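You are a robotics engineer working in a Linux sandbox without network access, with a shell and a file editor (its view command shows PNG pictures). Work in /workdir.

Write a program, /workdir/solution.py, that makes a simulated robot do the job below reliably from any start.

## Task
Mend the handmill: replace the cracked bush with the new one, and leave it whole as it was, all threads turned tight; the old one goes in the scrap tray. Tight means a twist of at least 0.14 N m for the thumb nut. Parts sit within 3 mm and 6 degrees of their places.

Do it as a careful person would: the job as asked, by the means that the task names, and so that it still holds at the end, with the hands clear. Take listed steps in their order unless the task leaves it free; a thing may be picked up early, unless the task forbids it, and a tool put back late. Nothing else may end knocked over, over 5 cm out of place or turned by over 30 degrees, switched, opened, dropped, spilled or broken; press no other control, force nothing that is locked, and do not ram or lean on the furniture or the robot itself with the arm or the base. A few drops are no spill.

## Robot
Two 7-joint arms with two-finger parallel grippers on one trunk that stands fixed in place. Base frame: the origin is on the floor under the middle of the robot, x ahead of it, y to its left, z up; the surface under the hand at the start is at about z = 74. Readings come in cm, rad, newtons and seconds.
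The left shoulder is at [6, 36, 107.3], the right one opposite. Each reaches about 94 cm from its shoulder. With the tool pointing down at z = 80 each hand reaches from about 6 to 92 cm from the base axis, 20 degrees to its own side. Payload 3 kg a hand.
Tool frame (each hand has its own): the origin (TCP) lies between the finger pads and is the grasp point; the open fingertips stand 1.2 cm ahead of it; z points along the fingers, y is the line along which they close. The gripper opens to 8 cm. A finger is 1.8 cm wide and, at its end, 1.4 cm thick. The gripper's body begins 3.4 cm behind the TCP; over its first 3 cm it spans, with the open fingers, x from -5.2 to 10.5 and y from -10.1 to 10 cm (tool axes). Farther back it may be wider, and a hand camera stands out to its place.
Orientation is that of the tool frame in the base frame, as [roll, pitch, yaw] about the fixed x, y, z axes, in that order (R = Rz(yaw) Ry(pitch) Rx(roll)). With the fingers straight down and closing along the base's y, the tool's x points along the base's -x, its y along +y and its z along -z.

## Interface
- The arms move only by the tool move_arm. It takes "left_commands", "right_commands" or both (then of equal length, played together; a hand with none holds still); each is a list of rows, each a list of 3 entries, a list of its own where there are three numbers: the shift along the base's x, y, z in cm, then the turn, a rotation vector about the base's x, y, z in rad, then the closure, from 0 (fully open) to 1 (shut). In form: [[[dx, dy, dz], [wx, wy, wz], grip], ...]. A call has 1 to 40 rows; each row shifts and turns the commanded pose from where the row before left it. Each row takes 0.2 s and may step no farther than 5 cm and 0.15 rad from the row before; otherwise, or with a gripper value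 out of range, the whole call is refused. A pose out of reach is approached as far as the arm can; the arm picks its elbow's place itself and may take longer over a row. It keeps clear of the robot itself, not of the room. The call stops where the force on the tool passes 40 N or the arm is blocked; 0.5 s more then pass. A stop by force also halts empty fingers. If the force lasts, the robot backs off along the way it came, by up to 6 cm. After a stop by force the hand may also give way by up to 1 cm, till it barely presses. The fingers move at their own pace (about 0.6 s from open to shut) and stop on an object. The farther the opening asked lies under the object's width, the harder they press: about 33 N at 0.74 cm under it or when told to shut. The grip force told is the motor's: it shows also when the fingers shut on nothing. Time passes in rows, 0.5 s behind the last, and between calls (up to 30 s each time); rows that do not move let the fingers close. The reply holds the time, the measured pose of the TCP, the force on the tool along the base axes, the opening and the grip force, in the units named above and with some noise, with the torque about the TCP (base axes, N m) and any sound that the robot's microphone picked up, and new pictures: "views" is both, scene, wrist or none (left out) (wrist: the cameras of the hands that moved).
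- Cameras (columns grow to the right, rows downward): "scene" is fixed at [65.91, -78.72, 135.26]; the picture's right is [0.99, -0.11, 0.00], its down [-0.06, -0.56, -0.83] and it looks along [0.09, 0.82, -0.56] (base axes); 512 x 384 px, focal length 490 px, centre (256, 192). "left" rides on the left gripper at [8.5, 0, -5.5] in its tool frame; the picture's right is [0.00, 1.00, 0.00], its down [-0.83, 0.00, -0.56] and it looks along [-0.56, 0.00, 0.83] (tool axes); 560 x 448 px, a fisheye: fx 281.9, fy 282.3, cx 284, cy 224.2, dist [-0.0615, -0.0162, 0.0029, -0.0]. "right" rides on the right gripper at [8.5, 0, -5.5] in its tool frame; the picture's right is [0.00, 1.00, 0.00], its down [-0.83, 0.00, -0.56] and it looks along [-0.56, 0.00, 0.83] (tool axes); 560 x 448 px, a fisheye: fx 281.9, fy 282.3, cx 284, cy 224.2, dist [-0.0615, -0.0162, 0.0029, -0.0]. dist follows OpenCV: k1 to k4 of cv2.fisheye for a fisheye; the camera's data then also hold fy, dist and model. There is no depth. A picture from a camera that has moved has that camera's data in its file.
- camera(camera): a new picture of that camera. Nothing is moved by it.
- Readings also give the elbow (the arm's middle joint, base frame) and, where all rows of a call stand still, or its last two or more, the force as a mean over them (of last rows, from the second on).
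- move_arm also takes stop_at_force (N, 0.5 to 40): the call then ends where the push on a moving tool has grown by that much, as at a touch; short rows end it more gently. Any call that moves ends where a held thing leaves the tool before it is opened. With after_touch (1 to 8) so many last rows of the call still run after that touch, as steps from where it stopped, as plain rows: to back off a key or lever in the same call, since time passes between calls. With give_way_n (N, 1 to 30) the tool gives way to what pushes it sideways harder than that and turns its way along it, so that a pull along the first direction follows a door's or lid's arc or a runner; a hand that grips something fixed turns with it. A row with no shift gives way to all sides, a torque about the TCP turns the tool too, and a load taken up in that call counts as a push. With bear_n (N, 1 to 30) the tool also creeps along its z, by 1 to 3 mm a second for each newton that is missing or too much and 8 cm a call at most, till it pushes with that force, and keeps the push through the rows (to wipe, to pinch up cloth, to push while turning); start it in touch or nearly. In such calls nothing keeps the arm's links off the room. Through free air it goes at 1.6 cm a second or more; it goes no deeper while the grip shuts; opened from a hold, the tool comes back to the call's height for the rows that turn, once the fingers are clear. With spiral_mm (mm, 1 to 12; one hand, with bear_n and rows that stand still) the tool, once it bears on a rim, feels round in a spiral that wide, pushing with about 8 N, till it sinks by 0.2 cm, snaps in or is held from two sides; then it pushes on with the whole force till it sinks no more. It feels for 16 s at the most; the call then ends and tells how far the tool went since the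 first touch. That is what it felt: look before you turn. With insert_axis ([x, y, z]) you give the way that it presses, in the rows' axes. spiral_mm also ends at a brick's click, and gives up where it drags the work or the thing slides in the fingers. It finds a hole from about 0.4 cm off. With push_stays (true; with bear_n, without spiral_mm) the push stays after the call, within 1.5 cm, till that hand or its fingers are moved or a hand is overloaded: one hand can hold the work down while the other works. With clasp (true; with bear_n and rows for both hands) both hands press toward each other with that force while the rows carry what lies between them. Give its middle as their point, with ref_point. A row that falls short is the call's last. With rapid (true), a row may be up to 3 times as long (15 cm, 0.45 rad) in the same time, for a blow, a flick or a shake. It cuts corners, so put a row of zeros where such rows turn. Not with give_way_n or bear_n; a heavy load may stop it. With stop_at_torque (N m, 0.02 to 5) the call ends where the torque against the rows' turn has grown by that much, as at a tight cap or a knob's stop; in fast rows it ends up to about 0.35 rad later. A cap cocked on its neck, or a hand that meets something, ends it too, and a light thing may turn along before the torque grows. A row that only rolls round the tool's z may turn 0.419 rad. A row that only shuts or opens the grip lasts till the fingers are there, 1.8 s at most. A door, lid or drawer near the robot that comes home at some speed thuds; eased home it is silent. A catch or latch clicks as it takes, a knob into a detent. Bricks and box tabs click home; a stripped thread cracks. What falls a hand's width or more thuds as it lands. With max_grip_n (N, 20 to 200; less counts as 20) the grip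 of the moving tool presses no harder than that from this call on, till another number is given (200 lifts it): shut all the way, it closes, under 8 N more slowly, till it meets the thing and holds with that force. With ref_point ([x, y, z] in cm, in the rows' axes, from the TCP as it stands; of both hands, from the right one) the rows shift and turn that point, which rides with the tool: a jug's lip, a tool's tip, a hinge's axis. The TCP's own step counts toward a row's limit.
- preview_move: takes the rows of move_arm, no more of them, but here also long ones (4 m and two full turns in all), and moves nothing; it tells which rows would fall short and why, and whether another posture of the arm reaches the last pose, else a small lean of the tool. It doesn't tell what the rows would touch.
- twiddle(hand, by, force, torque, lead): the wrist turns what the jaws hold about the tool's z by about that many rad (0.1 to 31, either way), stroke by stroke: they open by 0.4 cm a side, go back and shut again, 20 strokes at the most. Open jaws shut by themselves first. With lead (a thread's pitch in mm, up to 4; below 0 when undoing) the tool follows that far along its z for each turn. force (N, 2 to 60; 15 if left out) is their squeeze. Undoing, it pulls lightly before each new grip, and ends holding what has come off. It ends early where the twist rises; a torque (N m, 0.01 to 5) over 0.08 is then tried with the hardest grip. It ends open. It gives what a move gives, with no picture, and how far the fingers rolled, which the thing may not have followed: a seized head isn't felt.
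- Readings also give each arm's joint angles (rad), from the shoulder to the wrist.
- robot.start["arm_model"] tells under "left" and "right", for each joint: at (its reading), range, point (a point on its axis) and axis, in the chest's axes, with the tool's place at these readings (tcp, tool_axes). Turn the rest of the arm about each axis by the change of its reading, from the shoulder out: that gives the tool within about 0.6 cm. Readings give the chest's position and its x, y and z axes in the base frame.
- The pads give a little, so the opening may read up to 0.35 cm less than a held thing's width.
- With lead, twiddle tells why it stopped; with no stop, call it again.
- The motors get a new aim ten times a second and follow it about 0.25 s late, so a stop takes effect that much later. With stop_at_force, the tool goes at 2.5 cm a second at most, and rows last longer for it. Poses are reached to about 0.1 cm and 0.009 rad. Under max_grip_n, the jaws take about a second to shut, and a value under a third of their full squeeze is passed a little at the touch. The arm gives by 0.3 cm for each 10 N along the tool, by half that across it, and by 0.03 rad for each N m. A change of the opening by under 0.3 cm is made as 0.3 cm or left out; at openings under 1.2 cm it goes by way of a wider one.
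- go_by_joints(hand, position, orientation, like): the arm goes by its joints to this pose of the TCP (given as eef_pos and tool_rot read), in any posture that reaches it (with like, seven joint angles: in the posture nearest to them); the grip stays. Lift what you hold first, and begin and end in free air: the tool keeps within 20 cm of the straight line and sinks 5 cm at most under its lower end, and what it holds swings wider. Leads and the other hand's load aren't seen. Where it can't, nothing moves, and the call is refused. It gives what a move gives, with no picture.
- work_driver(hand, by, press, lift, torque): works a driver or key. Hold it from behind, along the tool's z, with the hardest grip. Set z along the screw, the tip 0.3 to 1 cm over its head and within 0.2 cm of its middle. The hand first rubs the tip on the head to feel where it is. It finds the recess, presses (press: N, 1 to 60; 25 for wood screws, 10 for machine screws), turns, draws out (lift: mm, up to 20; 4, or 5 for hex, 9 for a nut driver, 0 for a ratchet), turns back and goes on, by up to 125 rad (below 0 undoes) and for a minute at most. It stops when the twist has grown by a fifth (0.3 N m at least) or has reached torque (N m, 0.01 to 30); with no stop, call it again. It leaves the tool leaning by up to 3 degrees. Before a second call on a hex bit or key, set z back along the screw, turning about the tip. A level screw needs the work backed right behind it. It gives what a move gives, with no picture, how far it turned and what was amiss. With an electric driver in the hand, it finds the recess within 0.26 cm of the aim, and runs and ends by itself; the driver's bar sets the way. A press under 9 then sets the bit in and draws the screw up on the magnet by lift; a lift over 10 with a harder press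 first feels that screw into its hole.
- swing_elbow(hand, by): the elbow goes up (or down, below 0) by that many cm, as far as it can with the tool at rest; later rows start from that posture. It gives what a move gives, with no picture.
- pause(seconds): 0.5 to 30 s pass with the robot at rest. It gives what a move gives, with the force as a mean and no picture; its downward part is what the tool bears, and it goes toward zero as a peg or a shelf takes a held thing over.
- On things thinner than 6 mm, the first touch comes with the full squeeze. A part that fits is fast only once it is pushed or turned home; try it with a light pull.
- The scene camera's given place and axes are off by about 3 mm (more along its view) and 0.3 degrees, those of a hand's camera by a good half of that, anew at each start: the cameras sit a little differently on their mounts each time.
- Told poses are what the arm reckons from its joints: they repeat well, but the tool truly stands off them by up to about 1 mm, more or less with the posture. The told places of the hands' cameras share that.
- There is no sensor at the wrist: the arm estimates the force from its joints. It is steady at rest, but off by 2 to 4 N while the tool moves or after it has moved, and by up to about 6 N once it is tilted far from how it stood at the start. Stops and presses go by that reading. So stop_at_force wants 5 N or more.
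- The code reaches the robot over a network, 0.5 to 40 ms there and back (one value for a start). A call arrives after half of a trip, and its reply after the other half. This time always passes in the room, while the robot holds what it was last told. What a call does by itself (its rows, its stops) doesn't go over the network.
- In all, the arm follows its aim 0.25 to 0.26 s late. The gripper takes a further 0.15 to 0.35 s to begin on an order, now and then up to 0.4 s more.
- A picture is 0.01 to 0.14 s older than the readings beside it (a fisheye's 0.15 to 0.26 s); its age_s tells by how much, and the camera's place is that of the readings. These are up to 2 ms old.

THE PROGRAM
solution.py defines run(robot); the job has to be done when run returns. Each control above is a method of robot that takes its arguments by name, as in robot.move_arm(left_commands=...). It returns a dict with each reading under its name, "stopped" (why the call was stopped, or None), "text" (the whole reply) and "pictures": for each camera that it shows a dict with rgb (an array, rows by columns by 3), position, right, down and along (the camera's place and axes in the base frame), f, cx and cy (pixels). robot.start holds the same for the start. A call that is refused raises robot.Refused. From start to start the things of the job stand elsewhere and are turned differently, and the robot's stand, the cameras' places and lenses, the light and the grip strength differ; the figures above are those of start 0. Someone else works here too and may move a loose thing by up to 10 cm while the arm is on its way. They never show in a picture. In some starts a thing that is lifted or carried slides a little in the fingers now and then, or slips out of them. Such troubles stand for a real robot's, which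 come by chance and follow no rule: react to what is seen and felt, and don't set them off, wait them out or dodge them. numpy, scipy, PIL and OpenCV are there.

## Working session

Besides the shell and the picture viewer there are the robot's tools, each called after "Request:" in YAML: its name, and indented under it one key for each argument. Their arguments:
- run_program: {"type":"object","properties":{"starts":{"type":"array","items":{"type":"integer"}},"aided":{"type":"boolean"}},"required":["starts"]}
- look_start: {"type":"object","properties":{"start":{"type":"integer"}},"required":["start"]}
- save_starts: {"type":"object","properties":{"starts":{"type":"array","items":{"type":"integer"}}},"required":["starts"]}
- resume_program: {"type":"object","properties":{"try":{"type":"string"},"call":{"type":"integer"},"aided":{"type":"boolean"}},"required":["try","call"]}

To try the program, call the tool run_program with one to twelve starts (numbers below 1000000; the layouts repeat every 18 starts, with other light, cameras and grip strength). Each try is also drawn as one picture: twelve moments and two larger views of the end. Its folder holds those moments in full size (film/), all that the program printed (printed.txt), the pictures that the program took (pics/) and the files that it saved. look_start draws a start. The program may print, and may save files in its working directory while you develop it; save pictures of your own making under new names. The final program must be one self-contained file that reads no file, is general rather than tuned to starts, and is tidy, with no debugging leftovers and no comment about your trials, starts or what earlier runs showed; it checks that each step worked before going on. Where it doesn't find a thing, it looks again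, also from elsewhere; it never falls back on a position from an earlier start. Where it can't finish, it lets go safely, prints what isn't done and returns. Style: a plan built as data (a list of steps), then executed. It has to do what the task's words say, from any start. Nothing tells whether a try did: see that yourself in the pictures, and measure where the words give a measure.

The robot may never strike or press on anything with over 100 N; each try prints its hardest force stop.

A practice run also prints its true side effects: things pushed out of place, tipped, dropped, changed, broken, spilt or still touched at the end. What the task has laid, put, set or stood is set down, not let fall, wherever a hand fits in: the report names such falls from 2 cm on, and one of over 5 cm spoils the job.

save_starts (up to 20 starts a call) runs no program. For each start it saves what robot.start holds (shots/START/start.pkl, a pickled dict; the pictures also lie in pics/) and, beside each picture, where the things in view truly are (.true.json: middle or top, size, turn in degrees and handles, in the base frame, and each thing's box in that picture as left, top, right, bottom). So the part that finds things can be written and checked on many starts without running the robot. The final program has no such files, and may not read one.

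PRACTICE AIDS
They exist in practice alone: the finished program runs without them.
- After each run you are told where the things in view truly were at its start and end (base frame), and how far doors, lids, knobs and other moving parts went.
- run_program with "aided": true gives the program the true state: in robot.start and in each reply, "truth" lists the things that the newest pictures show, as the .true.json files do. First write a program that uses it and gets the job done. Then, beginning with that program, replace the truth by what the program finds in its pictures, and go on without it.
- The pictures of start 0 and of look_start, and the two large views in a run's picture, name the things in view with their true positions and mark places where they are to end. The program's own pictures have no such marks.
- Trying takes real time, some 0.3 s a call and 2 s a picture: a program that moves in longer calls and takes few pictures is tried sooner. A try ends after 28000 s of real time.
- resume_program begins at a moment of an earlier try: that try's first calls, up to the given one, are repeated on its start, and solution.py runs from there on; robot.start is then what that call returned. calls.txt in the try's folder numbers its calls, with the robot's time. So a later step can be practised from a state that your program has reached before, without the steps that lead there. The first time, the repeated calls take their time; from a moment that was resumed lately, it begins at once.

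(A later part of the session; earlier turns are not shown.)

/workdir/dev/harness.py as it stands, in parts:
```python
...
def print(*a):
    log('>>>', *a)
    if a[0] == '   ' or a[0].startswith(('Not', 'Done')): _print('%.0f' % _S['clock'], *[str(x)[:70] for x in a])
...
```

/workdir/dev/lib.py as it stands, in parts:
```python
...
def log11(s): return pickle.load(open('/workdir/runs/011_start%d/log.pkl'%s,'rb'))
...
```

```bash
cd /workdir && cat src/e_scene.py src/f_plan.py
```

```text
# ---------------------------------------------------------------- what is known of the table

GOOD_FIT = 0.5
NO_SHIFT = np.zeros((1, 3))
CLUTTER_HEIGHT = 28.0
CAMERA = np.array([8.5, 0.0, -5.5])


def resting(shape, axes, place):
    """The pose of a shape that rests with these axes on a level surface, its middle over the place."""
    pose = frame(place - axes @ shape.middle, axes)
    return raised(pose, place[2] - shape.lowest(pose))


class Scene:
    """The table, and where the things on it were last seen. A part in a hand has no pose here."""

    def __init__(self):
        self.poses, self.missing = {}, set()
        self.room = np.zeros(CELLS.shape[:2])
        self.fence = np.zeros((0, 3))
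        self.runner_yaw = None

    def things(self, *but):
        return [Thing(SHAPES[name], pose) for name, pose in self.poses.items()
                if name not in but and name not in self.missing]

    def cloud(self, *but):
        return np.vstack([np.zeros((0, 3))] + [apply(pose, shape.skin) for shape, pose in self.things(*but)])

    def on_axis(self, height, yaw=0.0):
        return frame(self.poses['bed'][:3, 3] + height * UP, turn(yaw * UP))

    def in_tray(self, points, margin):
        if 'tray' not in self.poses or 'tray' in self.missing:
            return np.zeros(np.shape(points)[:-1], bool)
        inside = np.abs(apply(inverse(self.poses['tray']), points)[..., :2]) < TRAY_BULK.solids[0].half[:2] - margin
        return inside.all(axis=-1)

    def place_of(self, name):
        """Where a part is: on the spindle, elsewhere on the mill, in the tray or on the table."""
        pose = self.poses[name]
        middle = apply(pose, SHAPES[name].middle)
        off_axis = level_distance(middle, self.poses['bed'][:3, 3])
        if off_axis < 0.6 and lean(pose) < 10:
            return 'spindle'
        if SHAPES[name].lowest(pose) > TABLE + 2.5 or off_axis < 9:
            return 'mill'
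        return 'tray' if self.in_tray(middle, 0.5) else 'table'

    def stack(self):
        return [name for name in PARTS if name in self.poses and self.place_of(name) == 'spindle']

    def ground(self, points):
        """The height above the table of what a small part would lie on at these places."""
        height = TRAY_FLOOR * self.in_tray(points, 0.0)
        off_axis = level_distance(points, self.poses['bed'][:3, 3])
        height = np.select([off_axis < 5.9, off_axis < 9.0], [PLATEAU, 4.2], height)
        if 'runner' in self.poses and 'runner' not in self.missing:
            runner = self.poses['runner'][:3, 3]
            height = np.where(level_distance(points, runner) < 5.4, runner[2] - TABLE + 4.2, height)
        return height

    def put(self, name, pose):
        """Notes a pose; what sits on the bed's spindle goes along with it."""
        if name == 'bed' and name in self.poses:
            for part in self.stack():
                self.poses[part] = pose @ inverse(self.poses['bed']) @ self.poses[part]
        self.poses[name] = pose
        self.missing.discard(name)

    def chart_table(self, views):
        charts = [Chart(view, 0.0, self.things()) for view in views]
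        table = table_top(charts)
        taken = clutter(charts, table) if self.poses else np.zeros(table.shape, bool)
        self.room = distances(taken | ~table)
        border = CELLS[taken & (distances(~taken) < 0.8)][::3]
        self.fence = np.vstack([border + height * UP for height in np.arange(0, CLUTTER_HEIGHT, 2.0)])

    def find_bed(self, views):
        places = dark_rounds([Chart(view, 4.5) for view in views], self.room > 6)
        if not places:
            return None
        return best_fit(BED, [frame(places[0])], views, grid(5, 0.3), [0.5, 0.5, 0, 0, 0, 0], (), reaches=(3, 2))[0]

    def find_tray(self, views):
        patches = [red_patch(Chart(view, 1.5), self.room > 2) for view in views]
        patches = [patch for patch in patches if patch is not None]
        if not patches:
            return None
        pose, share = best_fit(TRAY, patches, views, grid(1.5, 0.3), [1, 1, 0, 0, 0, 8], self.things('tray'))
        return pose if share > 0.4 else None

    def turn_runner(self, pose, views, doubt):
        """The runner's pose from that of its round stone: finds which way its peg points."""
        guesses = [pose @ frame(axes=turn(yaw * UP)) for yaw in range(0, 360, 6)]
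        return best_fit(RUNNER, guesses, views, NO_SHIFT, doubt, self.things('runner'), keep=4)

    def spots(self, views, name):
        """Places that show wood or brass where none is known to be, the plainest first."""
        height = self.ground(CELLS) + 1.5 if name != 'runner' else np.maximum(self.ground(CELLS), 4.8)
        in_tray = self.in_tray(CELLS, 1.3)
        coloured = [Thing({RUNNER: RUNNER_WOOD, TRAY: TRAY_BULK}.get(shape, shape), pose)
                    for shape, pose in self.things(name) if shape is not BED]
        total, count = 0.0, 0
        for view in views:
            chart = Chart(view, height, self.things(name))
            behind = view.on_level(view.project(chart.points), TABLE).reshape(-1, 3)
            plain = distances(~view.shows(behind, coloured).reshape(in_tray.shape)) > 1.0
            usable = chart.open & (plain | in_tray) & (self.room > 2)
            total, count = total + ndimage.maximum_filter(warm_spots(chart, usable, in_tray), 3), count + usable
        merit = ndimage.gaussian_filter(total / np.maximum(count, 1), 1.0)
        return [CELLS[cell] + height[cell] * UP for cell in peaks(merit, 0.03, 6, 8)]

    def identify(self, name, place, views):
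        """How a part lies that the views show near the place: its pose and the share of its edges met."""
        part, others = PARTS[name], self.things(name)
        shape, reach, step = (RUNNER_STONE, 6.0, 0.35) if name == 'runner' else (part.shape, 1.8, 0.18)
        off_axis = level_distance(place, self.poses['bed'][:3, 3])
        on_mill = off_axis < 9.0 + reach
        floors = {float(self.ground(place + shift)) for shift in grid(reach, reach)}
        floors |= {floor + 0.6 for floor in floors if floor > 1 and name != 'runner'}
        guesses = [resting(shape, turn(yaw * UP) @ turn([0, slant, 0]), np.array([*place[:2], TABLE + floor]))
                   for floor in floors for slant in part.rests if on_mill or slant == 0 or name != 'runner'
                   for yaw in (range(0, 360, 45 if name == 'runner' else 15) if slant % 180 else [0])]
        if off_axis < 4 + reach:
            guesses.append(self.on_axis(part.seat))
        doubt = [0.3, 0.3, 0.3, 10, 10, 0]
        pose, share = best_fit(shape, guesses, views, grid(reach, step), doubt, others, keep=8, reaches=(6, 4, 3, 2, 2))
        if shape is BUSH and lean(pose) > 90:
            pose = flipped(pose)
        return self.turn_runner(pose, views, [0.2, 0.2, 0.2, 3, 3, 4]) if name == 'runner' else (pose, share)

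    def measure(self, name, view, others=()):
        """The pose of a thing that is about where it was, and the share of its edges met."""
        pose = self.poses[name]
        slant = 0 if lean(pose) < 0.5 else 4
        doubt = [0.3, 0.3, 0.2 * bool(slant), slant, slant, 4 * (name in ('runner', 'tray'))]
        return best_fit(SHAPES[name], [pose], [view], grid(1.0, 0.125), doubt, [*self.things(name), *others])

    def free_spots(self, name, start, shoulders):
        """Places on the bare table to set a part down at: (cost, place), the best first."""
        places = CELLS[::6, ::6].reshape(-1, 3)
        room = self.room[cell_of(places)]
        cost = 0.4 * level_distance(places, start) + 1.5 * np.maximum(22 - room, 0) + 999 * (room < 9)
        for other, pose in self.poses.items():
            if other != name:
                apart = level_distance(places, pose[:3, 3]) - 10 * (other in self.missing)
                rim = apart - SHAPES[other].solids[0].half[0] - SHAPES[name].solids[0].half[0]
                cost += np.maximum(16 - rim, 0) + 999 * (rim < 4)
        for shoulder in shoulders:
            cost += 1.5 * np.maximum(np.abs(level_distance(places, shoulder) - 60) - 10, 0)
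        return [(cost[i], places[i]) for i in np.argsort(cost)[:60:4] if cost[i] < 999]


def flipped(bush):
    """The same bush with its other end taken for its top."""
    return bush @ frame(BUSH.height * UP, turn([180, 0, 0]))


# ---------------------------------------------------------------- choosing grips and ways

HOVER = 6.5
FINGER_PLAY = 1.4
MOST_TOOL_LEAN = 52.0

# tool: the pose to close the fingers in; width: of the part between them.
Grip = namedtuple('Grip', 'cost arm tool width')
# pose: of the part in the tool's frame.
Load = namedtuple('Load', 'arm name pose width')


def standing(pose):
    return lean(pose) < 6


class Planner:
    """Chooses hand poses that are in reach and clear of what the scene holds."""

    def __init__(self, scene, arms):
        self.scene, self.arms = scene, arms

    def is_clear(self, arm, tool, gap, cloud, margin, load=None):
        return (arm.clearance(tool, gap, cloud, load) >= margin
                and arm.clearance(raised(tool, 2.0), gap, self.scene.fence + 2.0 * UP) >= 1.5)

    def can_work(self, arm, tool, gap, cloud, rise):
        """Whether the hand can come straight down to the pose from so far above it."""
        return (arm.reaches(tool) and arm.reaches(raised(tool, rise))
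                and all(self.is_clear(arm, raised(tool, height), gap, cloud, 0.2) for height in (0, 1.5, 3.5, rise)))

    def route(self, arm, goal, load=None):
        """Poses that lead to the goal, passing over the things no higher than is needed."""
        cloud, step = self.scene.cloud(), 2.5 if load else 4.0
        gap = load.width if load else arm.opening
        cargo = Thing(SHAPES[load.name], load.pose) if load else None
        straight = [arm.aim, *arm.way(arm.aim, goal, step)]
        inward = unit((arm.shoulder - straight[len(straight) // 2][:3, 3]) * [1, 1, 0])
        for bow in (0, 8, 16, 28):
            poses = [frame(bow * math.sin(math.pi * i / (len(straight) - 1)) * inward) @ pose
                     for i, pose in enumerate(straight)]
            lifts = [next((lift for lift in np.arange(0, 26, 0.7)
                           if self.is_clear(arm, raised(pose, lift), gap, cloud, 1.8, cargo)), None) for pose in poses]
            if None in lifts:
                continue
            heights = np.array([pose[2, 3] for pose in poses]) + lifts
            for _ in range(len(poses) ** 2):
                heights[1:-1] = np.maximum(heights[1:-1], (heights[:-2] + heights[2:]) / 2)
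            poses = [raised(pose, height - pose[2, 3]) for pose, height in zip(poses, heights)]
            if all(arm.reaches(pose, spare=0.0) for pose in poses[1:-1]):
                stops = [arm.aim, poses[0], *poses, poses[-1], goal]
                return [pose for a, b in itertools.pairwise(stops) for pose in arm.way(a, b, step + 0.8, 8.2)]
        raise Trouble('there is no clear way for the %s hand' % arm.side)

    def lookout(self, point, arms, unlike=(), apart=38.0):
        """A hand and a pose to see the point from, from another side than the views before."""
        cloud, options = self.scene.cloud(), []
        for arm, swing, tilt, back in itertools.product(arms, range(-180, 180, 30), (0, -15, 15, -30, 30), (8, 12, 17)):
            axes = down(heading(point - arm.shoulder) + swing, tilt)
            tool = frame(point - back * axes[:, 2], axes)
            cost = back + 0.3 * abs(tilt) + 0.02 * abs(swing) + 0.05 * np.linalg.norm(arm.aim[:3, 3] - point)
            options.append((cost, arm, tool))
        for _, arm, tool in sorted(options, key=lambda option: option[0]):
            eye = apply(tool, CAMERA)
            if (arm.reaches(tool) and all(angle_between(eye - point, view.pose[:3, 3] - point) > apart for view in unlike)
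                    and not any(shape.hides(apply(inverse(pose), eye), apply(inverse(pose), [point + 0.5 * UP]))[0]
                                for shape, pose in self.scene.things())
                    and self.is_clear(arm, tool, 8.0, cloud, 2.0)):
                return arm, tool
        return None

    def grips(self, arm, name):
        """The ways to take a part as it lies, before reach and room are asked."""
        part, pose = PARTS[name], self.scene.poses[name]
        on_end = abs(lean(pose) - 90) > 55
        for pose in [pose] if on_end or part.shape is not BUSH else [pose, flipped(pose)]:
            axis = pose[:3, 2]
            if on_end:
                point, yaws = apply(pose, part.grip), np.arange(0, 360, 15)
                base = turn_onto(UP * np.sign(axis[2]), axis) if lean(pose) % 179 > 4 else np.eye(3)
            else:
                point, yaws = apply(pose, part.shape.middle), np.arange(0, 360, 90)
                base = turn_onto(towards(heading(axis)), axis)
            for yaw, tilt in itertools.product(yaws, np.arange(-85, 66, 5)):
                across = not on_end and yaw % 180 == 90
                axes = base @ down(heading(axis) + yaw, tilt)
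                slant = angle_between(axes[:, 2], -UP)
                if slant > (25 if name == 'runner' else MOST_TOOL_LEAN):
                    continue
                tool = frame(point + (0.8 * axis if part.shape is BUSH and not on_end and not across else 0), axes)
                cost = slant * (1.4 if axes[2, 0] < 0 else 1.0) + 0.03 * abs(arm.twist(tool) - 45 * arm.sign)
                cost += 8 * across + 15 * abs(axes[:, 0] @ pose[:3, 0]) * (name == 'runner')
                yield Grip(cost, arm, tool, part.shape.height if across else part.width)

    def fitted(self, grip, name, cloud):
        """The grip, raised as little as makes room for the hand; None if it then wouldn't hold."""
        rise = self.rise(name, self.scene.place_of(name))
        reach_below = 1.2 * abs(grip.tool[2, 2]) + 0.9 * abs(grip.tool[2, 0])
        for lift in np.arange(0, reach_below - 0.2, 0.15):
            tool = raised(grip.tool, lift)
            if self.can_work(grip.arm, tool, grip.width + FINGER_PLAY, cloud, rise):
                return grip._replace(cost=grip.cost + 10 * lift, tool=tool)
            if lift > 0 and not grip.arm.reaches(tool):
                break
        return None

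    @staticmethod
    def rise(name, place):
        """How far above its grip a part is clear of the spindle, and well seen."""
        return max(HOVER, SPINDLE_TIP + 1.9 - PARTS[name].seat) if place == 'spindle' else HOVER

    def settings(self, load, goal, slant, start):
        """The poses a part could be set down in at the goal: (cost, pose). slant is its lean as it lay."""
        part, scene, arm = PARTS[load.name], self.scene, load.arm
        if goal == 'spindle':
            spots = [(0.0, scene.on_axis(part.seat)[:3, 3])]
        elif goal == 'tray':
            spots = [(abs(x), apply(scene.poses['tray'], [x, 0, TRAY_FLOOR])) for x in (0, 2, -2)]
        else:
            spots = scene.free_spots(load.name, start, [a.shoulder for a in self.arms if a is arm or goal == 'middle'])
        if slant < 35 or goal == 'spindle':
            leans = {0: 0}
        elif goal == 'tray':
            leans = {90: 0}
        else:
            leans = {90: 0, 100: 10, 110: 25} if slant > 145 else {0: 0, 10: 10, 20: 25, 90: 200}
        axis = down(0) @ load.pose[:3, 2]
        hinge = unit(np.cross(axis, UP)) if abs(axis[2]) < 0.9999 else np.array([0.0, 1.0, 0.0])
        for left, penalty in leans.items():
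            axes = turn((angle_between(axis, UP) - left) * hinge) @ down(0)
            if angle_between(axes[:, 2], -UP) > MOST_TOOL_LEAN:
                continue
            axes = axes @ load.pose[:3, :3]
            for cost, place in spots:
                outward = heading(place - arm.shoulder)
                yaws = outward + np.arange(-180, 180, 15)
                if load.name == 'runner' and goal == 'spindle':
                    yaws = [scene.runner_yaw - heading(axes[:, 0])]
                elif left == 90 and 35 <= slant <= 145 and goal != 'tray':
                    yaws = outward + 180 - heading(axes[:, 2]) + np.array([0, 20, -20])
                for yaw in yaws:
                    pose = resting(part.shape, turn(yaw * UP) @ axes, place)
                    yield cost + penalty + 0.03 * abs(wrap(yaw - outward)), pose

    def setting(self, load, goal, slant, start):
        """The best pose to set a held part down in at the goal, with its cost; or None."""
        cloud, rise = self.scene.cloud(load.name), self.rise(load.name, goal)
        for cost, pose in sorted(self.settings(load, goal, slant, start), key=lambda option: option[0]):
            if self.can_work(load.arm, pose @ inverse(load.pose), load.width + FINGER_PLAY, cloud, rise):
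                return cost, pose
        return None

    def transfer(self, name, goal):
        """The best grip with which one hand can take a part and set it down at the goal; or None."""
        pose, cloud = self.scene.poses[name], self.scene.cloud(name)
        at_spindle = 'spindle' in (goal, self.scene.place_of(name))
        options = [grip._replace(cost=grip.cost + 8 * (at_spindle and not arm.calibrated))
                   for arm in self.arms for grip in self.grips(arm, name) if arm.reaches(grip.tool)]
        found, settings = [], {}
        for grip in sorted(options, key=lambda option: option.cost):
            if len(found) >= (4 if standing(pose) else 40):
                break
            grip = self.fitted(grip, name, cloud)
            if grip is None:
                continue
            upper = pose
            if SHAPES[name] is BUSH and not standing(pose) and (grip.tool[:3, 3] - apply(pose, BUSH.middle)) @ pose[:3, 2] < -0.4:
                upper = flipped(pose)
            load = Load(grip.arm, name, inverse(grip.tool) @ upper, grip.width)
            alike = (grip.arm.side, *np.round(load.pose[:3, 0 if name == 'runner' else 2:], 1).ravel())
            if alike not in settings:
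                settings[alike] = self.setting(load, goal, lean(pose), pose[:3, 3])
            if settings[alike]:
                found.append((grip.cost + settings[alike][0], grip, upper, settings[alike][1] @ inverse(load.pose)))
        for _, grip, upper, end in sorted(found, key=lambda option: option[0]):
            if grip.arm.previews_well([raised(grip.tool, HOVER), grip.tool, raised(end, HOVER), end]):
                self.scene.put(name, upper)
                return grip
        return None

    def wrench(self):
        """A hand and its pose in the middle of a stroke that turns the nut without meeting the peg."""
        point = apply(self.scene.on_axis(THREAD_START), PARTS['thumb nut'].grip)
        peg, cloud = heading(self.scene.poses['runner'][:3, 0]), self.scene.cloud('thumb nut')
        options = [(abs(tilt) + 0.1 * abs(swing) + 8 * (not arm.calibrated), arm, frame(point, down(peg + swing, tilt)))
                   for arm in self.arms for swing in range(-180, 180, 10) for tilt in range(-24, 25, 4)]
        for _, arm, tool in sorted(options, key=lambda option: option[0]):
            stroke = [spun(tool, share * STROKE) for share in (-0.5, -0.25, 0, 0.25, 0.5)]
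            if all(self.can_work(arm, pose, NUT_OPENING, cloud, HOVER) for pose in stroke) and arm.previews_well(stroke):
                return arm, tool
        raise Trouble('no hand can turn the nut')


STROKE = 60.0
NUT_OPENING = 3.6


def spun(tool, angle):
    return frame(tool[:3, 3], turn(angle * UP) @ tool[:3, :3])
```

```bash
cd /workdir && cat src/g_job.py
```

```text
# ---------------------------------------------------------------- the work

STATIONS = [(56, 22, 111, 0), (70, 12, 106, -25), (52, 8, 104, 30)]
PROBES = sorted(grid(0.46, 0.15), key=lambda shift: math.hypot(shift[0], 1.3 * shift[1]))
TIGHT = 0.24


class Job:
    def __init__(self, robot):
        self.arms = [Arm(robot, 'left'), Arm(robot, 'right')]
        self.scene = Scene()
        self.planner = Planner(self.scene, self.arms)
        self.load = None
        self.dropped = set()

    # moving

    def travel(self, arm, goal, opening=None):
        """Takes a hand to a pose through free air, with the other one out of its way."""
        for other in self.arms:
            if other is not arm and not np.allclose(other.aim, other.home, atol=0.1):
                self.fly(other, other.home, None)
        self.fly(arm, goal, opening)

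    def fly(self, arm, goal, opening):
        load = self.load if self.load and self.load.arm is arm else None
        stopped = arm.follow(self.planner.route(arm, goal, load))
        self.check_load()
        if stopped:
            raise Trouble('the %s hand was stopped on its way: %s' % (arm.side, stopped))
        if opening is not None and opening != arm.opening:
            arm.set_fingers(opening)

    def come_down(self, arm, tool):
        """Brings the open hand down around a part, feeling its way for the last of it."""
        arm.go(raised(tool, arm.aim[2, 3] - tool[2, 3]))
        if arm.go(raised(tool, 3.5), step=2.0) or arm.go(tool, step=0.5, stop_at_force=10):
            arm.feel(4.0, force=20, step=0.5)
            raise Trouble('the %s hand met something on its way down' % arm.side)
        arm.settle(tool)

    # looking

    def overview(self, station):
        views = []
        for arm in self.arms:
            x, y, z, yaw = station
            self.travel(arm, frame([x, y * arm.sign, z], down(yaw * arm.sign)), opening=8.0)
            views.append(arm.look())
        return views

    def look_at(self, point, arms, count):
        """Up to so many pictures of a point from different sides."""
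        views = []
        while len(views) < count:
            option = self.planner.lookout(point, arms, views) or self.planner.lookout(point, arms, views, apart=18.0)
            if option is None:
                break
            self.travel(*option, opening=8.0)
            views.append(option[0].look())
        return views

    def cargo(self):
        return [Thing(SHAPES[self.load.name], self.load.arm.pose @ self.load.pose)] if self.load else []

    def confirm(self, name, view):
        """Measures a thing anew where it is thought to be; returns how it has shifted."""
        before = self.scene.poses[name]
        pose, share = self.scene.measure(name, view, self.cargo())
        if share < GOOD_FIT:
            self.lose(name, view)
        self.scene.put(name, pose)
        return pose @ inverse(before)

    def confirm_neighbours(self, view, *but):
        """Makes sure that the things near the hand are still where they were."""
        scene = self.scene
        for name, pose in scene.poses.items():
            if name in but or name in scene.missing or (name in PARTS and scene.place_of(name) != 'table'):
                continue
            shown = len(outline(SHAPES[name], pose, view, [*scene.things(name), *self.cargo()])[0])
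            if (level_distance(pose[:3, 3], view.hand.pose[:3, 3]) < 24 and shown > 0.6 * len(SHAPES[name].fixed_edges)
                    and scene.measure(name, view, self.cargo())[1] < 0.25):
                self.lose(name, view)

    def lose(self, name, view):
        """Notes that a thing has left its place; a large one may be seen nearby at once."""
        finder = {'bed': self.scene.find_bed, 'tray': self.scene.find_tray}.get(name)
        self.scene.missing.add(name)
        pose = finder([view]) if finder else None
        if pose is not None and level_distance(pose[:3, 3], self.scene.poses[name][:3, 3]) > 0.8:
            self.scene.put(name, pose)
        raise Trouble('the %s is not where it was' % name)

    def inspect(self, name, place):
        """Looks closely at a place; returns whether the part was found there."""
        scene = self.scene
        views = self.look_at(place, self.arms, 2)
        if not views:
            return False
        near = [spot for spot in scene.spots(views, name) if level_distance(spot, place) < 5]
        pose, share = scene.identify(name, near[0] if near else place, views)
        if share < GOOD_FIT or not self.looks_like(name, pose, views):
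            return False
        if standing(pose):
            foot = pose[:3, 3]
            on_axis = level_distance(foot, scene.poses['bed'][:3, 3]) < 0.6
            height = PARTS[name].seat if on_axis else scene.ground(foot) * (name != 'runner')
            if abs(foot[2] - TABLE - height) < 0.5:
                pose = frame([*foot[:2], TABLE + height], turn_onto(pose[:3, 2], UP) @ pose[:3, :3])
        scene.put(name, pose)
        return True

    @staticmethod
    def looks_like(name, pose, views):
        """Tells the dark cracked bush from the pale new one."""
        if SHAPES[name] is not BUSH:
            return True
        points = apply(pose, BUSH.middle + grid(0.9, 0.3))
        bright = np.mean([np.median(tones(view.colours(view.project(points)))[:, 0]) - Chart(view, 0.0).table_tone[0]
                          for view in views])
        return (bright < -0.75) == (name == 'cracked bush')

    def search(self, name):
        """Looks for a thing all over the table, from one station after another."""
        scene = self.scene
        last = scene.poses.get(name, scene.poses['bed'])[:3, 3]
        for station in STATIONS:
            views = self.overview(station)
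            if name not in PARTS:
                pose = (scene.find_bed if name == 'bed' else scene.find_tray)(views)
                if pose is not None:
                    return scene.put(name, pose)
            elif self.search_part(name, views, last):
                return None
        raise Trouble('the %s is nowhere to be seen' % name)

    def search_part(self, name, views, last):
        scene = self.scene
        places = [place for place in scene.spots(views, name)
                  if min(level_distance(place, arm.shoulder) for arm in self.arms) < 98][:4]
        if name in scene.poses:
            under = np.array([*last[:2], TABLE + scene.ground(last) + 1.5])
            places.insert(0 if level_distance(last, scene.poses['bed'][:3, 3]) < 2 else len(places), under)
        return any(self.inspect(name, place) for place in places)

    def calibrate(self, arm):
        """Measures the bed from three sides, and with it how the hand's camera sits on its mount."""
        scene = self.scene
        views = self.look_at(scene.on_axis(12.5)[:3, 3], [arm], 3)
        others, doubt = scene.things('bed'), [0.4, 0.4, 0, 0, 0, 0]
        pose, _ = best_fit(BED, [scene.poses['bed']], views, grid(2, 0.2), doubt, others)
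        pose, share = fit(BED, pose, views, doubt, others, mount_doubt=[0.15] * 6)
        if share < GOOD_FIT:
            arm.mount[:] = 0
            scene.missing.add('bed')
            raise Trouble('the bed is not where it was')
        scene.put('bed', pose)
        arm.calibrated = True
        return views

    # holding

    def check_load(self):
        """Raises if the part that was held has left the fingers."""
        load = self.load
        if load and load.arm.gap < load.width - 0.7:
            self.load = None
            self.scene.poses[load.name] = load.arm.pose @ load.pose
            self.scene.missing.add(load.name)
            self.dropped.add(load.name)
            raise Trouble('the %s slipped out of the fingers' % load.name)

    def measure_load(self):
        """Measures how the part sits in the fingers, where it may have slid; returns the picture."""
        arm, name = self.load.arm, self.load.name
        view = arm.look()
        self.check_load()
        pose, doubt = arm.pose @ self.load.pose, [0.3, 0.3, 0.3, 3, 3, 3 * (name == 'runner')]
        across = unit(np.cross(arm.pose[:3, 1], UP))
        slides = np.array([z * UP + x * across for z in np.arange(-2.0, 0.61, 0.12) for x in np.arange(-0.48, 0.49, 0.12)])
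        best, share = best_fit(SHAPES[name], [pose], [view], slides, doubt, self.scene.things())
        if share < 0.7:
            pitched = [arm.pose @ frame(axes=turn([0, pitch, 0])) @ self.load.pose for pitch in range(-30, 31, 6)]
            other = best_fit(SHAPES[name], pitched, [view], slides, doubt, self.scene.things())
            best, share = other if other[1] > share + 0.05 else (best, share)
        if share > 0.45:
            self.load = self.load._replace(pose=inverse(arm.pose) @ best)
        return view

    def take_hold(self, arm, name, width):
        """Shuts the fingers on a part, which centres it between them."""
        arm.set_fingers(0.0)
        if abs(arm.gap - width) > 0.55:
            arm.set_fingers(width + FINGER_PLAY)
            self.scene.missing.add(name)
            raise Trouble('the fingers missed the %s' % name)
        pose = inverse(arm.pose) @ self.scene.poses.pop(name)
        pose[1, 3] -= apply(pose, PARTS[name].grip if name == 'runner' else SHAPES[name].middle)[1]
        self.load = Load(arm, name, pose, width)

    def pick(self, name, grip):
        scene, arm = self.scene, grip.arm
        place = scene.place_of(name)
        self.travel(arm, raised(grip.tool, HOVER), opening=grip.width + FINGER_PLAY)
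        view = arm.look()
        shift = self.confirm('bed', view) if place == 'spindle' else self.confirm(name, view)
        self.confirm_neighbours(view, name, *['bed'] * (place == 'spindle'))
        if place == 'spindle' and name == 'runner':
            shift = self.confirm(name, view) @ shift
        self.come_down(arm, shift @ grip.tool)
        self.take_hold(arm, name, grip.width)
        if place == 'spindle':
            stuck = arm.feel(SPINDLE_TIP + 0.5 - PARTS[name].seat - PARTS[name].mouth, force=25, step=0.5)
            self.check_load()
            if stuck:
                self.let_go()
                raise Trouble('the %s sticks on the spindle' % name)

    def let_go(self):
        """Opens the fingers where the part is."""
        arm, name, pose, width = self.load
        self.scene.put(name, arm.pose @ pose)
        arm.set_fingers(min(width + FINGER_PLAY, 8.0))
        self.load = None

    def lower(self, target):
        """Lowers the held part until it rests where it is meant to."""
        arm, shape = self.load.arm, SHAPES[self.load.name]
        tool = target @ inverse(self.load.pose)
        arm.go(raised(tool, arm.aim[2, 3] - tool[2, 3]), step=1.0)
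        for _ in range(4):
            above = shape.lowest(arm.pose @ self.load.pose) - shape.lowest(target)
            touched = above > 2.2 and arm.feel(2.0 - above, step=0.5) or arm.feel(-min(above, 2.0) - 0.4)
            self.check_load()
            if touched and shape.lowest(arm.pose @ self.load.pose) - shape.lowest(target) > 0.3:
                self.measure_load()
            if touched and shape.lowest(arm.pose @ self.load.pose) - shape.lowest(target) < 0.4:
                return
        raise Trouble('the %s does not come to rest' % self.load.name)

    def slip_over_spindle(self, target):
        """Lowers the held part onto the spindle; where it lands on the tip, tries again a little aside."""
        arm, part = self.load.arm, PARTS[self.load.name]
        start = SPINDLE_TIP + 0.5 - part.mouth - part.seat
        for probe in PROBES:
            tool = target @ inverse(self.load.pose)
            tool = raised(frame(turn((heading(tool[:3, 1]) - 90) * UP) @ probe) @ tool, start)
            arm.go(raised(tool, max(arm.aim[2, 3] - tool[2, 3], 0)), step=1.0)
            arm.go(tool, step=0.5, stop_at_force=7)
            arm.settle(tool)
            above = start
            for force in (7.0, 13.0):
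                arm.feel(-above - 0.15, force)
                self.check_load()
                self.measure_load()
                above = (arm.pose @ self.load.pose - target)[2, 3]
                if above < 0.25:
                    return
                if above > start - 0.9:
                    break
            arm.feel(start - above, force=25, step=0.5)
            self.check_load()
        raise Trouble('the %s does not go onto the spindle' % self.load.name)

    def put_down(self, goal, target):
        scene, (arm, name, _, _) = self.scene, self.load
        rise = self.planner.rise(name, goal) if goal == 'spindle' else 4.0
        self.travel(arm, raised(target @ inverse(self.load.pose), 3.0 if name == 'thumb nut' else rise))
        view = self.measure_load()
        holder = {'spindle': 'bed', 'tray': 'tray'}.get(goal)
        if holder:
            target = self.confirm(holder, view) @ target
        self.confirm_neighbours(view, holder)
        (self.slip_over_spindle if goal == 'spindle' else self.lower)(target)
        self.let_go()
        self.dropped.discard(name)
        if lean(target) > 0.5:
            level = towards(heading(target[:3, 2])) if lean(target) > 45 else UP
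            middle = apply(target, SHAPES[name].middle)
            target = resting(SHAPES[name], turn_onto(target[:3, 2], level) @ target[:3, :3],
                             np.array([*middle[:2], SHAPES[name].lowest(target)]))
        scene.put(name, target)
        if arm.go(raised(arm.aim, HOVER), step=1.5):
            raise Trouble('the %s hand was held back' % arm.side)
        self.confirm(name, arm.look())

    # turning the nut

    def at_nut(self):
        """Brings a hand's open fingers around the nut; returns the hand and its pose there."""
        arm, tool = self.planner.wrench()
        if not arm.calibrated:
            self.calibrate(arm)
            arm, tool = self.planner.wrench()
        self.travel(arm, raised(tool, HOVER), opening=NUT_OPENING + 0.6)
        tool = self.confirm('bed', arm.look()) @ tool
        self.come_down(arm, tool)
        return arm, arm.aim

    def strokes(self, arm, middle, sense, count, push=0.0, **options):
        """Turns the nut by so many strokes, anticlockwise for sense 1; returns why that was stopped."""
        swing = 20.5 if lean(middle) > 178.5 else 8.0
        first, last = spun(middle, -sense * STROKE / 2), spun(middle, sense * STROKE / 2)
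        poses, openings, now = [], [], arm.aim
        for _ in range(count):
            back = [now, *arm.way(now, first, swing=swing)] if not push else [now, raised(now, middle[2, 3] - now[2, 3])]
            back += arm.way(back[-1], first, swing=swing) if push else []
            forth = [first, *[raised(first, -push)] * bool(push),
                     *arm.way(raised(first, -push), raised(last, -push), swing=swing)]
            poses, openings = poses + back + forth, openings + [NUT_OPENING] * len(back) + [0.0] * len(forth)
            now = poses[-1]
        stopped = arm.follow(poses, openings, **options)
        if not stopped and abs(arm.gap - PARTS['thumb nut'].width) > 0.4:
            arm.set_fingers(NUT_OPENING + 0.6)
            self.scene.missing.add('thumb nut')
            raise Trouble('the fingers lost the thumb nut')
        return stopped

    @staticmethod
    def comes_off(arm):
        """Pulls lightly at the nut, and goes on lifting if it follows."""
        start, before = arm.aim, arm.pose[2, 3]
        arm.go(raised(start, 0.3), step=0.1)
        if arm.pose[2, 3] - before > 0.15 and not arm.feel(1.0, step=0.15):
            return True
        arm.go(start, step=0.2)
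        return False

    def is_tight(self, arm, middle):
        """Takes a new grip and turns on bit by bit; the nut is tight when it keeps bearing a firm twist."""
        arm.set_fingers(NUT_OPENING)
        arm.go(spun(middle, STROKE / 2))
        arm.set_fingers(0.0)
        firm = 0
        for _ in range(6):
            arm.go(spun(arm.aim, -STROKE / 6), swing=5.0)
            firm = firm + 1 if arm.reading('ft_torque')[2] > TIGHT else 0
            if firm == 2:
                return True
        return False

    def nut_height(self, arm):
        """Lets go of the nut and measures how far it stands above its seat."""
        scene = self.scene
        arm.set_fingers(NUT_OPENING + 0.6)
        arm.go(raised(arm.aim, HOVER), step=1.5)
        view = arm.look()
        self.confirm('bed', view)
        pose, share = best_fit(NUT, [scene.on_axis(NUT_SEAT)], [view], np.outer(np.arange(-0.3, 1.6, 0.1), UP),
                               [0.02, 0.02, 0.3, 0, 0, 0], scene.things('thumb nut'))
        if share < GOOD_FIT:
            self.lose('thumb nut', view)
        scene.put('thumb nut', pose)
        return pose[2, 3] - TABLE - NUT_SEAT

    # the steps

    def take_stock(self):
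        scene = self.scene
        for station in STATIONS:
            scene.poses.clear()
            views = self.overview(station)
            scene.chart_table(views)
            found = {'bed': scene.find_bed(views), 'tray': scene.find_tray(views)}
            if any(pose is None for pose in found.values()):
                continue
            scene.poses.update(found)
            scene.put('cracked bush', scene.on_axis(PLATEAU))
            scene.put('thumb nut', scene.on_axis(NUT_SEAT))
            scene.put('runner', scene.turn_runner(scene.on_axis(PLATEAU), views, [0, 0, 0, 0, 0, 4])[0])
            scene.chart_table(views)
            try:
                close = self.calibrate(min(self.arms, key=lambda arm: level_distance(arm.shoulder, found['bed'][:3, 3])))
            except Trouble:
                continue
            runner, share = scene.turn_runner(scene.on_axis(PLATEAU), close, [0, 0, 0, 0, 0, 4])
            scene.put('runner', runner)
            scene.runner_yaw = heading(runner[:3, 0])
            if share > GOOD_FIT and self.search_part('new bush', views, None):
                return
        scene.poses.clear()
        raise Trouble('the mill, the tray or the new bush is nowhere to be seen')

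    def unscrew(self):
        name = 'thumb nut'
        if self.load or self.scene.place_of(name) != 'spindle':
            return
        arm, middle = self.at_nut()
        for _ in range(14):
            stopped = self.strokes(arm, middle, 1, 5)
            if stopped:
                arm.set_fingers(NUT_OPENING + 0.6)
                raise Trouble('the turning was stopped: %s' % stopped)
            held = inverse(arm.pose) @ self.scene.on_axis(THREAD_START)
            if self.comes_off(arm):
                del self.scene.poses[name]
                self.load = Load(arm, name, held, PARTS[name].width)
                return self.check_load()
        arm.set_fingers(NUT_OPENING + 0.6)
        raise Trouble('the thumb nut does not come off')

    def has_arrived(self, name, goal):
        if self.load:
            return False
        if goal == 'tray':
            return self.scene.place_of(name) == goal and name not in self.dropped
        return self.scene.place_of(name) == goal and standing(self.scene.poses[name])

    def bring(self, name, goal):
        """Takes a part to the goal: by way of the table where it must be stood up or change hands."""
        scene, planner = self.scene, self.planner
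        slant = 0.0
        for _ in range(6):
            if self.has_arrived(name, goal):
                return
            stages = [goal, 'middle', 'table']
            if not self.load:
                slant = lean(scene.poses[name])
                if goal == 'spindle' and slant > 35:
                    stages = ['table']
                stage, grip = next(((stage, grip) for stage in stages if (grip := planner.transfer(name, stage))),
                                   (None, None))
                if grip is None and scene.place_of(name) == goal == 'tray':
                    return
                if grip is None:
                    raise Trouble('no hand can take the %s' % name)
                if 'spindle' in (stage, scene.place_of(name)) and not grip.arm.calibrated:
                    self.calibrate(grip.arm)
                    continue
                self.pick(name, grip)
                stages = stages[stages.index(stage):]
            self.unload(stages, slant)
        raise Trouble('the %s does not stay where it is put' % name)

    def unload(self, goals, slant=0.0):
        """Sets the held part down at the first of the goals that its hand can serve."""
        for goal in goals:
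            option = self.planner.setting(self.load, goal, slant, self.load.arm.pose[:3, 3])
            if option and (goal != 'spindle' or self.load.arm.calibrated):
                return self.put_down(goal, option[1])
        raise Trouble('there is no place to set the %s down' % self.load.name)

    def screw_tight(self):
        self.bring('thumb nut', 'spindle')
        arm, middle = self.at_nut()
        self.strokes(arm, middle, -1, 3, push=0.12)
        for _ in range(14):
            if self.strokes(arm, middle, -1, 5, stop_at_torque=0.25) and self.is_tight(arm, middle):
                break
        else:
            self.nut_height(arm)
            raise Trouble('the thumb nut does not get tight')
        if self.nut_height(arm) > 0.25:
            raise Trouble('the thumb nut is tight above its seat')

    def withdraw(self):
        for arm in self.arms:
            self.fly(arm, arm.home, opening=8.0)

    # getting over troubles

    def recover(self):
        """Finds again what has been lost, with both hands free."""
        if self.scene.missing and self.load:
            self.unload(['table'])
        for name in SHAPES:
            if name in self.scene.missing and name in self.scene.poses:
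                self.search(name)

    def attempt(self, action, arguments):
        for _ in range(TRIES):
            try:
                self.recover()
                action(self, *arguments)
                return True
            except Trouble as trouble:
                print('   ', trouble)
        return False

    def give_up(self):
        for way_out in (lambda: self.load and self.unload(['table']), lambda: self.load and self.let_go(), self.withdraw):
            try:
                way_out()
            except Trouble as trouble:
                print('   ', trouble)


TRIES = 8
PLAN = [
    ('find the mill, the tray and the new bush', Job.take_stock),
    ('unscrew the thumb nut', Job.unscrew),
    ('lay the thumb nut aside', Job.bring, 'thumb nut', 'table'),
    ('lift off the runner', Job.bring, 'runner', 'table'),
    ('put the cracked bush in the scrap tray', Job.bring, 'cracked bush', 'tray'),
    ('put the new bush on the spindle', Job.bring, 'new bush', 'spindle'),
    ('put the runner back', Job.bring, 'runner', 'spindle'),
    ('put the thumb nut back and turn it tight', Job.screw_tight),
    ('take the hands away', Job.withdraw),
]


def run(robot):
    job = Job(robot)
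    for index, (title, action, *arguments) in enumerate(PLAN):
        print(title)
        if not job.attempt(action, arguments):
            job.give_up()
            print('Not done:', '; '.join(step[0] for step in PLAN[index:]))
            return
    print('Done: the handmill is mended.')
```

```bash
cd /workdir && cat dev/harness.py dev/lib.py dev/sheet.py
```

```text
# ======================= dev harness =======================
import time, pickle, traceback
np.set_printoptions(precision=2, suppress=True, linewidth=220)
_LOG = open('log.txt', 'w'); _S = dict(clock=0.0, truth={}, n=0); _REC = []
_NAMES = {'bed': 'bed stone', 'runner': 'runner stone', 'tray': 'scrap tray'}
_print = print
def log(*a): _print('%6.1f' % _S['clock'], '#%d' % _S['n'], *a, file=_LOG, flush=True)
def print(*a):
    log('>>>', *a)
    if a[0] == '   ' or a[0].startswith(('Not', 'Done')): _print('%.0f' % _S['clock'], *[str(x)[:70] for x in a])
def _note(r):
    t = r.get('truth')
    if r.get('pictures'):
        _S['fresh'] = set()
        for x in t or []:
            if 'centre' in x: _S['truth'][x['name']] = x; _S['fresh'].add(x['name'])
    if 'clock' in r: _S['clock'] = r['clock']
class _Robot:
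    def __init__(s, r): s._r = r; s.start = r.start; s.Refused = r.Refused; _note(r.start)
    def __getattr__(s, k):
        def call(**kw):
            r = getattr(s._r, k)(**kw); _S['n'] += 1; _note(r)
            if k == 'move_arm':
                h = 'left' if 'left_commands' in kw else 'right'
                extra = [x for x in r['text'].split('\n') if not x.startswith(('left_', 'right_', 'clock', 'chest', 'pictures')) and 'joints allow' not in x and x != r['stopped']]
                log('     mv', h[0], len(kw[h + '_commands']), {a: b for a, b in kw.items() if 'comm' not in a} or '', r[h + '_eef_pos'], 'F', r[h + '_wrist_force'], 'Tz', r[h + '_ft_torque'][2], 'gap', r[h + '_finger_gap'], (r['stopped'] or '')[:100], extra or '')
            if k == 'preview_move' and 'every' not in r['text']: log('     preview', r['text'][:160])
            return r
        return call
def _vs(name, pose):
    t = _S['truth'].get(_NAMES.get(name, name))
    if t is None or pose is None: return ''
    c = apply(pose, [0, 0, {'bed': 5.6, 'tray': 1.1, 'runner': 5.45}.get(name, SHAPES[name].height / 2)])
    return 'est %s lean %.1f yaw %.0f | err %s tilt %s yaw %s%s' % (c, lean(pose), heading(pose[:3, 0]), c - t['centre'], t['tilt'], t['yaw'], '' if t['name'] in _S['fresh'] else ' (stale)')
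def _tool(t): return '%s yaw %.0f slant %.0f%s' % (t[:3, 3], wrap(heading(t[:3, 1]) - 90), angle_between(t[:3, 2], -UP), ' camdown' if t[2, 0] < -0.02 else '')
def _hook(cls, name, tell):
    f = getattr(cls, name); static = isinstance(cls.__dict__[name], staticmethod)
    def g(*a, **k):
        t0 = time.process_time(); r = f(*a, **k); dt = time.process_time() - t0
        m = tell(r, *a, **k)
        if m is not None: log(name, m, '(%.1fs)' % dt if dt > 1 else '')
        return r
    setattr(cls, name, staticmethod(g) if static else g)
_bf = best_fit
def best_fit(*a, **k):
    r = _bf(*a, **k); _S['share'] = r[1]; return r
_look = Arm.look
def _look2(s):
    v = _look(s); v.n = _S['n']
    _REC.append(dict(n=_S['n'], side=s.side, mount=s.mount.copy(), tool=s.pose, gap=s.gap, poses=dict(_J[0].scene.poses), missing=set(_J[0].scene.missing), load=_J[0].load and (_J[0].load.name, _J[0].load.pose), truth={k: _S['truth'][k] for k in _S['fresh']}))
    return v
Arm.look = _look2
_J = []; _init = Job.__init__
def _init2(s, r): _init(s, r); _J.append(s)
Job.__init__ = _init2
_hook(Scene, 'measure', lambda r, s, n, *a: '%s q%.2f %s' % (n, r[1], _vs(n, r[0])))
_hook(Scene, 'identify', lambda r, s, n, p, v: '%s at %s q%.2f %s' % (n, p, r[1], _vs(n, r[0])))
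_hook(Scene, 'spots', lambda r, s, v, n: '%s %s' % (n, [p.round(0).tolist() for p in r]))
_hook(Scene, 'find_bed', lambda r, *a: _vs('bed', r)); _hook(Scene, 'find_tray', lambda r, *a: _vs('tray', r))
_hook(Scene, 'turn_runner', lambda r, *a: 'q%.2f %s' % (r[1], _vs('runner', r[0])))
_hook(Job, 'calibrate', lambda r, s, a: '%s %s %d views %s' % (a.side, a.mount, len(r), _vs('bed', s.scene.poses['bed'])))
_hook(Job, 'measure_load', lambda r, s: '%s q%.2f inhand %s %s' % (s.load.name, _S['share'], s.load.pose[:3, 3], _vs(s.load.name, s.load.arm.pose @ s.load.pose)))
_hook(Job, 'looks_like', lambda r, *a: str(r)); _hook(Job, 'nut_height', lambda r, s, a: '%.2f q%.2f %s' % (r, _S['share'], _vs('thumb nut', s.scene.poses['thumb nut'])))
_hook(Planner, 'transfer', lambda r, s, n, g: '%s -> %s: %s' % (n, g, r and (r.arm.side, _tool(r.tool), round(r.cost))))
_hook(Planner, 'wrench', lambda r, s: '%s %s' % (r[0].side, _tool(r[1])))
_hook(Planner, 'route', lambda r, s, a, g, l=None: '%s to %s top %.1f' % (a.side, _tool(g), max(p[2, 3] for p in r)))
_run = run
def run(robot):
    try: (globals().get('scenario') or _run)(_Robot(robot))
    except Exception: log(traceback.format_exc()); _print(traceback.format_exc()[-600:])
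    finally:
        sc = _J[0].scene
        pickle.dump(dict(rec=_REC, room=sc.room.astype(np.float16), fence=sc.fence.astype(np.float16)), open('rec.pkl', 'wb')); _LOG.close()
import glob, pickle, sys, json
for f in sorted(glob.glob('/workdir/src/*.py')): exec(compile(open(f).read(), f, 'exec'))
def save(path, im): cv2.imwrite(path, np.ascontiguousarray(np.clip(im,0,255).astype(np.uint8)[:,:,::-1]))
def loadpic(path):
    p = json.load(open(path[:-4] + '.json')); p['rgb'] = cv2.imread(path)[:, :, ::-1].copy(); return p
def overlay(view, things, size=400, others=(), raw=None, pad=1.25, half=None):
    pts = [view.project(apply(t.pose, outline(t.shape, t.pose, view, [o for o in list(things)+list(others) if o is not t])[0])) for t in things]
    allp = np.vstack(pts)
    if not len(allp): allp = view.project(things[0].pose[:3,3][None])
    c = (allp.min(0)+allp.max(0))/2; h = half or max(20,(allp.max(0)-allp.min(0)).max()/2*pad); k = size/(2*h)
    M = np.array([[k,0,size/2-k*c[0]],[0,k,size/2-k*c[1]]])
    im = cv2.warpAffine(view.rgb if raw is None else raw, M, (size,size), flags=cv2.INTER_CUBIC)
    im = (255*(np.clip(im,0,255)/255.)**0.7).astype(np.uint8)
    for p,col in zip(pts,[(0,255,255),(255,0,255),(0,0,255),(0,255,0)]):
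        for u in p: cv2.circle(im, tuple(np.round((M[:,:2]@u+M[:,2])*16).astype(int)), 18, col, -1, cv2.LINE_AA, 4)
    return im
def label(im, s):
    im=np.ascontiguousarray(im); cv2.putText(im,s,(3,14),0,0.45,(0,0,0),3); cv2.putText(im,s,(3,14),0,0.45,(255,255,255),1); return im
def sheet(path, ims, cols):
    ims=list(ims)
    while len(ims)%cols: ims.append(np.zeros_like(ims[0]))
    save(path, np.vstack([np.hstack(ims[i:i+cols]) for i in range(0,len(ims),cols)]))
def log11(s): return pickle.load(open('/workdir/runs/011_start%d/log.pkl'%s,'rb'))
S11=[18,19,20,21,23,24,27,28,32,33,34,35]
np.set_printoptions(precision=2, suppress=True, linewidth=200)
def mkview(e, m=None):
    return View(e['pic'], m, Thing(hand_shape(e['gap'], False), frame(e['pos'], e['rot'])))
def tpose(T, name):
    t=T[name]; c=np.array(t['centre'],float); c[2]=t['foot_top_z'][0]
    return frame(c, turn(UP*t['yaw']))
import sys, cv2, numpy as np
# usage: sheet.py out cols scale crop(x0,y0,x1,y1 or -) files...
out, cols, scale, crop = sys.argv[1], int(sys.argv[2]), float(sys.argv[3]), sys.argv[4]
ims=[]
for f in sys.argv[5:]:
    im=cv2.imread(f)
    if crop!='-':
        x0,y0,x1,y1=map(int,crop.split(','))
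        im=im[y0:y1,x0:x1]
    im=cv2.resize(im,None,fx=scale,fy=scale,interpolation=cv2.INTER_CUBIC if scale>1 else cv2.INTER_AREA)
    cv2.putText(im,'/'.join(f.split('/')[-3:]).replace('pics/','')[-30:],(3,14),0,0.45,(255,255,255),1)
    ims.append(im)
h=max(i.shape[0] for i in ims); w=max(i.shape[1] for i in ims)
ims=[cv2.copyMakeBorder(i,0,h-i.shape[0],0,w-i.shape[1],0) for i in ims]
while len(ims)%cols: ims.append(np.zeros_like(ims[0]))
cv2.imwrite(out,np.vstack([np.hstack(ims[i:i+cols]) for i in range(0,len(ims),cols)]))
```

```bash
cd /workdir && cat > tmp/t8.py <<'E'
exec(open('/workdir/dev/lib.py').read())
import time
L=log11(18)
print(type(L), len(L))
for e in (L if isinstance(L,list) else L.items()):
    if isinstance(e,dict): print({k:(v if k in('tag','hand','side','pos','gap') else type(v).__name__) for k,v in e.items()})
    else: print(e[0])
E
python3 tmp/t8.py; sed -n 1,40p tmp/t7.py
```

```text
<class 'list'> 13
{'tag': 'survey', 'hand': 'left', 'pic': 'dict', 'pos': array([ 56.  ,  22.02, 110.96]), 'rot': 'ndarray', 'truth': 'dict', 'gap': 8.0}
{'tag': 'survey', 'hand': 'right', 'pic': 'dict', 'pos': array([ 55.98, -22.06, 111.05]), 'rot': 'ndarray', 'truth': 'dict', 'gap': 8.0}
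{'tag': 'mill0', 'hand': 'right', 'pic': 'dict', 'pos': array([ 78.93, -14.76,  93.51]), 'rot': 'ndarray', 'truth': 'dict', 'gap': 8.0}
{'tag': 'mill90', 'hand': 'right', 'pic': 'dict', 'pos': array([ 78.88, -14.74,  93.5 ]), 'rot': 'ndarray', 'truth': 'dict', 'gap': 8.0}
{'tag': 'mill175', 'hand': 'right', 'pic': 'dict', 'pos': array([ 78.89, -14.73,  93.46]), 'rot': 'ndarray', 'truth': 'dict', 'gap': 8.0}
{'tag': 'mill0', 'hand': 'right', 'pic': 'dict', 'pos': array([ 78.87, -14.77,  99.58]), 'rot': 'ndarray', 'truth': 'dict', 'gap': 8.0}
{'tag': 'bush22', 'hand': 'right', 'pic': 'dict', 'pos': array([ 72.33, -31.64,  99.51]), 'rot': 'ndarray', 'truth': 'dict', 'gap': 4.81}
{'tag': 'bush7', 'hand': 'right', 'pic': 'dict', 'pos': array([ 72.38, -31.65,  84.46]), 'rot': 'ndarray', 'truth': 'dict', 'gap': 4.81}
{'tag': 'bush0', 'hand': 'right', 'pic': 'dict', 'pos': array([ 72.37, -31.66,  77.45]), 'rot': 'ndarray', 'truth': 'dict', 'gap': 4.81}
{'tag': 'held0', 'hand': 'right', 'pic': 'dict', 'pos': array([ 72.37, -31.66,  77.45]), 'rot': 'ndarray', 'truth': 'dict', 'gap': 2.42}
{'tag': 'held1', 'hand': 'right', 'pic': 'dict', 'pos': array([ 72.38, -31.64,  95.48]), 'rot': 'ndarray', 'truth': 'dict', 'gap': 2.42}
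{'tag': 'held2', 'hand': 'right', 'pic': 'dict', 'pos': array([59.92, -0.11, 95.45]), 'rot': 'ndarray', 'truth': 'dict', 'gap': 2.42}
{'tag': 'held3', 'hand': 'right', 'pic': 'dict', 'pos': array([ 72.4 , -31.63,  77.57]), 'rot': 'ndarray', 'truth': 'dict', 'gap': 2.42}
exec(open('/workdir/dev/lib.py').read())
import time
ims=[]
for s in S11:
    t0=time.time()
    L=log11(s); T=L[-1]['truth']|L[1]['truth']; vs=[mkview(e) for e in L[:2]]
    table=table_top([Plan(v,0) for v in vs]); inner=cv2.erode(table.astype(np.uint8),disc(3))>0
    res=[]
    for v in vs:
        for c in dark_rounds(Plan(v,4.0),inner):
            sh=grid(5,0.4); sc=scan(BED,frame(c),vs,sh,width=1.2); p,q=fit(BED,frame(c+sh[sc.argmax()]),vs,[.5,.5,0,0,0,0],reaches=(3,2,2)); res.append((q,sc.max(),p))
    res.sort(key=lambda r:-r[0]); bed=res[0][2]
    out='%d bed err %s q %s'%(s,(bed[:2,3]-T['bed stone']['centre'][:2]),[(round(r[0],2),int(np.linalg.norm(r[2][:3,3]-bed[:3,3]))) for r in res])
    sc=[scan(RUNNER,bed@frame(5*UP,turn(a*UP)),vs,np.zeros((1,3)),width=1.2)[0] for a in range(0,360,6)]
    run=bed@frame(5*UP,turn(6*np.argmax(sc)*UP)); out+=' yaw %d/%d'%(6*np.argmax(sc),T['runner stone']['yaw'])
    tr=[red_patch(Plan(v,1.5),inner) for v in vs]; tr=[fit(TRAY,t,vs,[1,1,0,0,0,8],[Thing(RUNNER,run)],reaches=(5,3,2)) for t in tr if t is not None]; tray,q=max(tr,key=lambda t:t[1])
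    out+=' tray %s q%.2f'%(tray[:2,3]-T['scrap tray']['centre'][:2],q)
    COVER=Shape([Solid((6,4.5),0,2.2)])
    things=[Thing(BED,bed),Thing(RUNNER,run),Thing(NUT,frame(9.9*UP)@bed),Thing(COVER,tray)]
    P0=[Plan(v,0,things) for v in vs]; cl=clutter(P0,table)
    for v in vs:
        pl=Plan(v,1.8,things); ok=inner&~(cv2.dilate(clutter([pl],table).astype(np.uint8),disc(2))>0)
        out+='\n      '+str([(round(float(a),3),round(float(np.linalg.norm(p[:2]-T['new bush']['centre'][:2])),1)) for a,p in warm_spots(pl,ok)])
    print(out,'%.1fs'%(time.time()-t0))
    im=vs[1].colours(vs[1].project(CELLS)); im[~table]*=0.4; im[cl]=im[cl]*0.5+[0,0,120]; ims.append(label(cv2.resize(im[::-1,::-1].astype(np.uint8),None,fx=1.5,fy=1.5),str(s)))
cal=pickle.load(open('tmp/cal.pkl','rb')); E={e['tag']:e for e in log11(34)}; m=cal[34][0]
b,q=fit(BUSH,tpose(E['bush7']['truth'],'new bush'),[mkview(E['bush7'],m)],[.3,.3,0,0,0,0]); print(q)
for t in ['bush7','bush0','held0']: ims.append(cv2.copyMakeBorder(overlay(mkview(E[t],m),[Thing(BUSH,b)],330,pad=1.6),0,0,0,120,0))
sheet('tmp/s1.png',ims,4)
```

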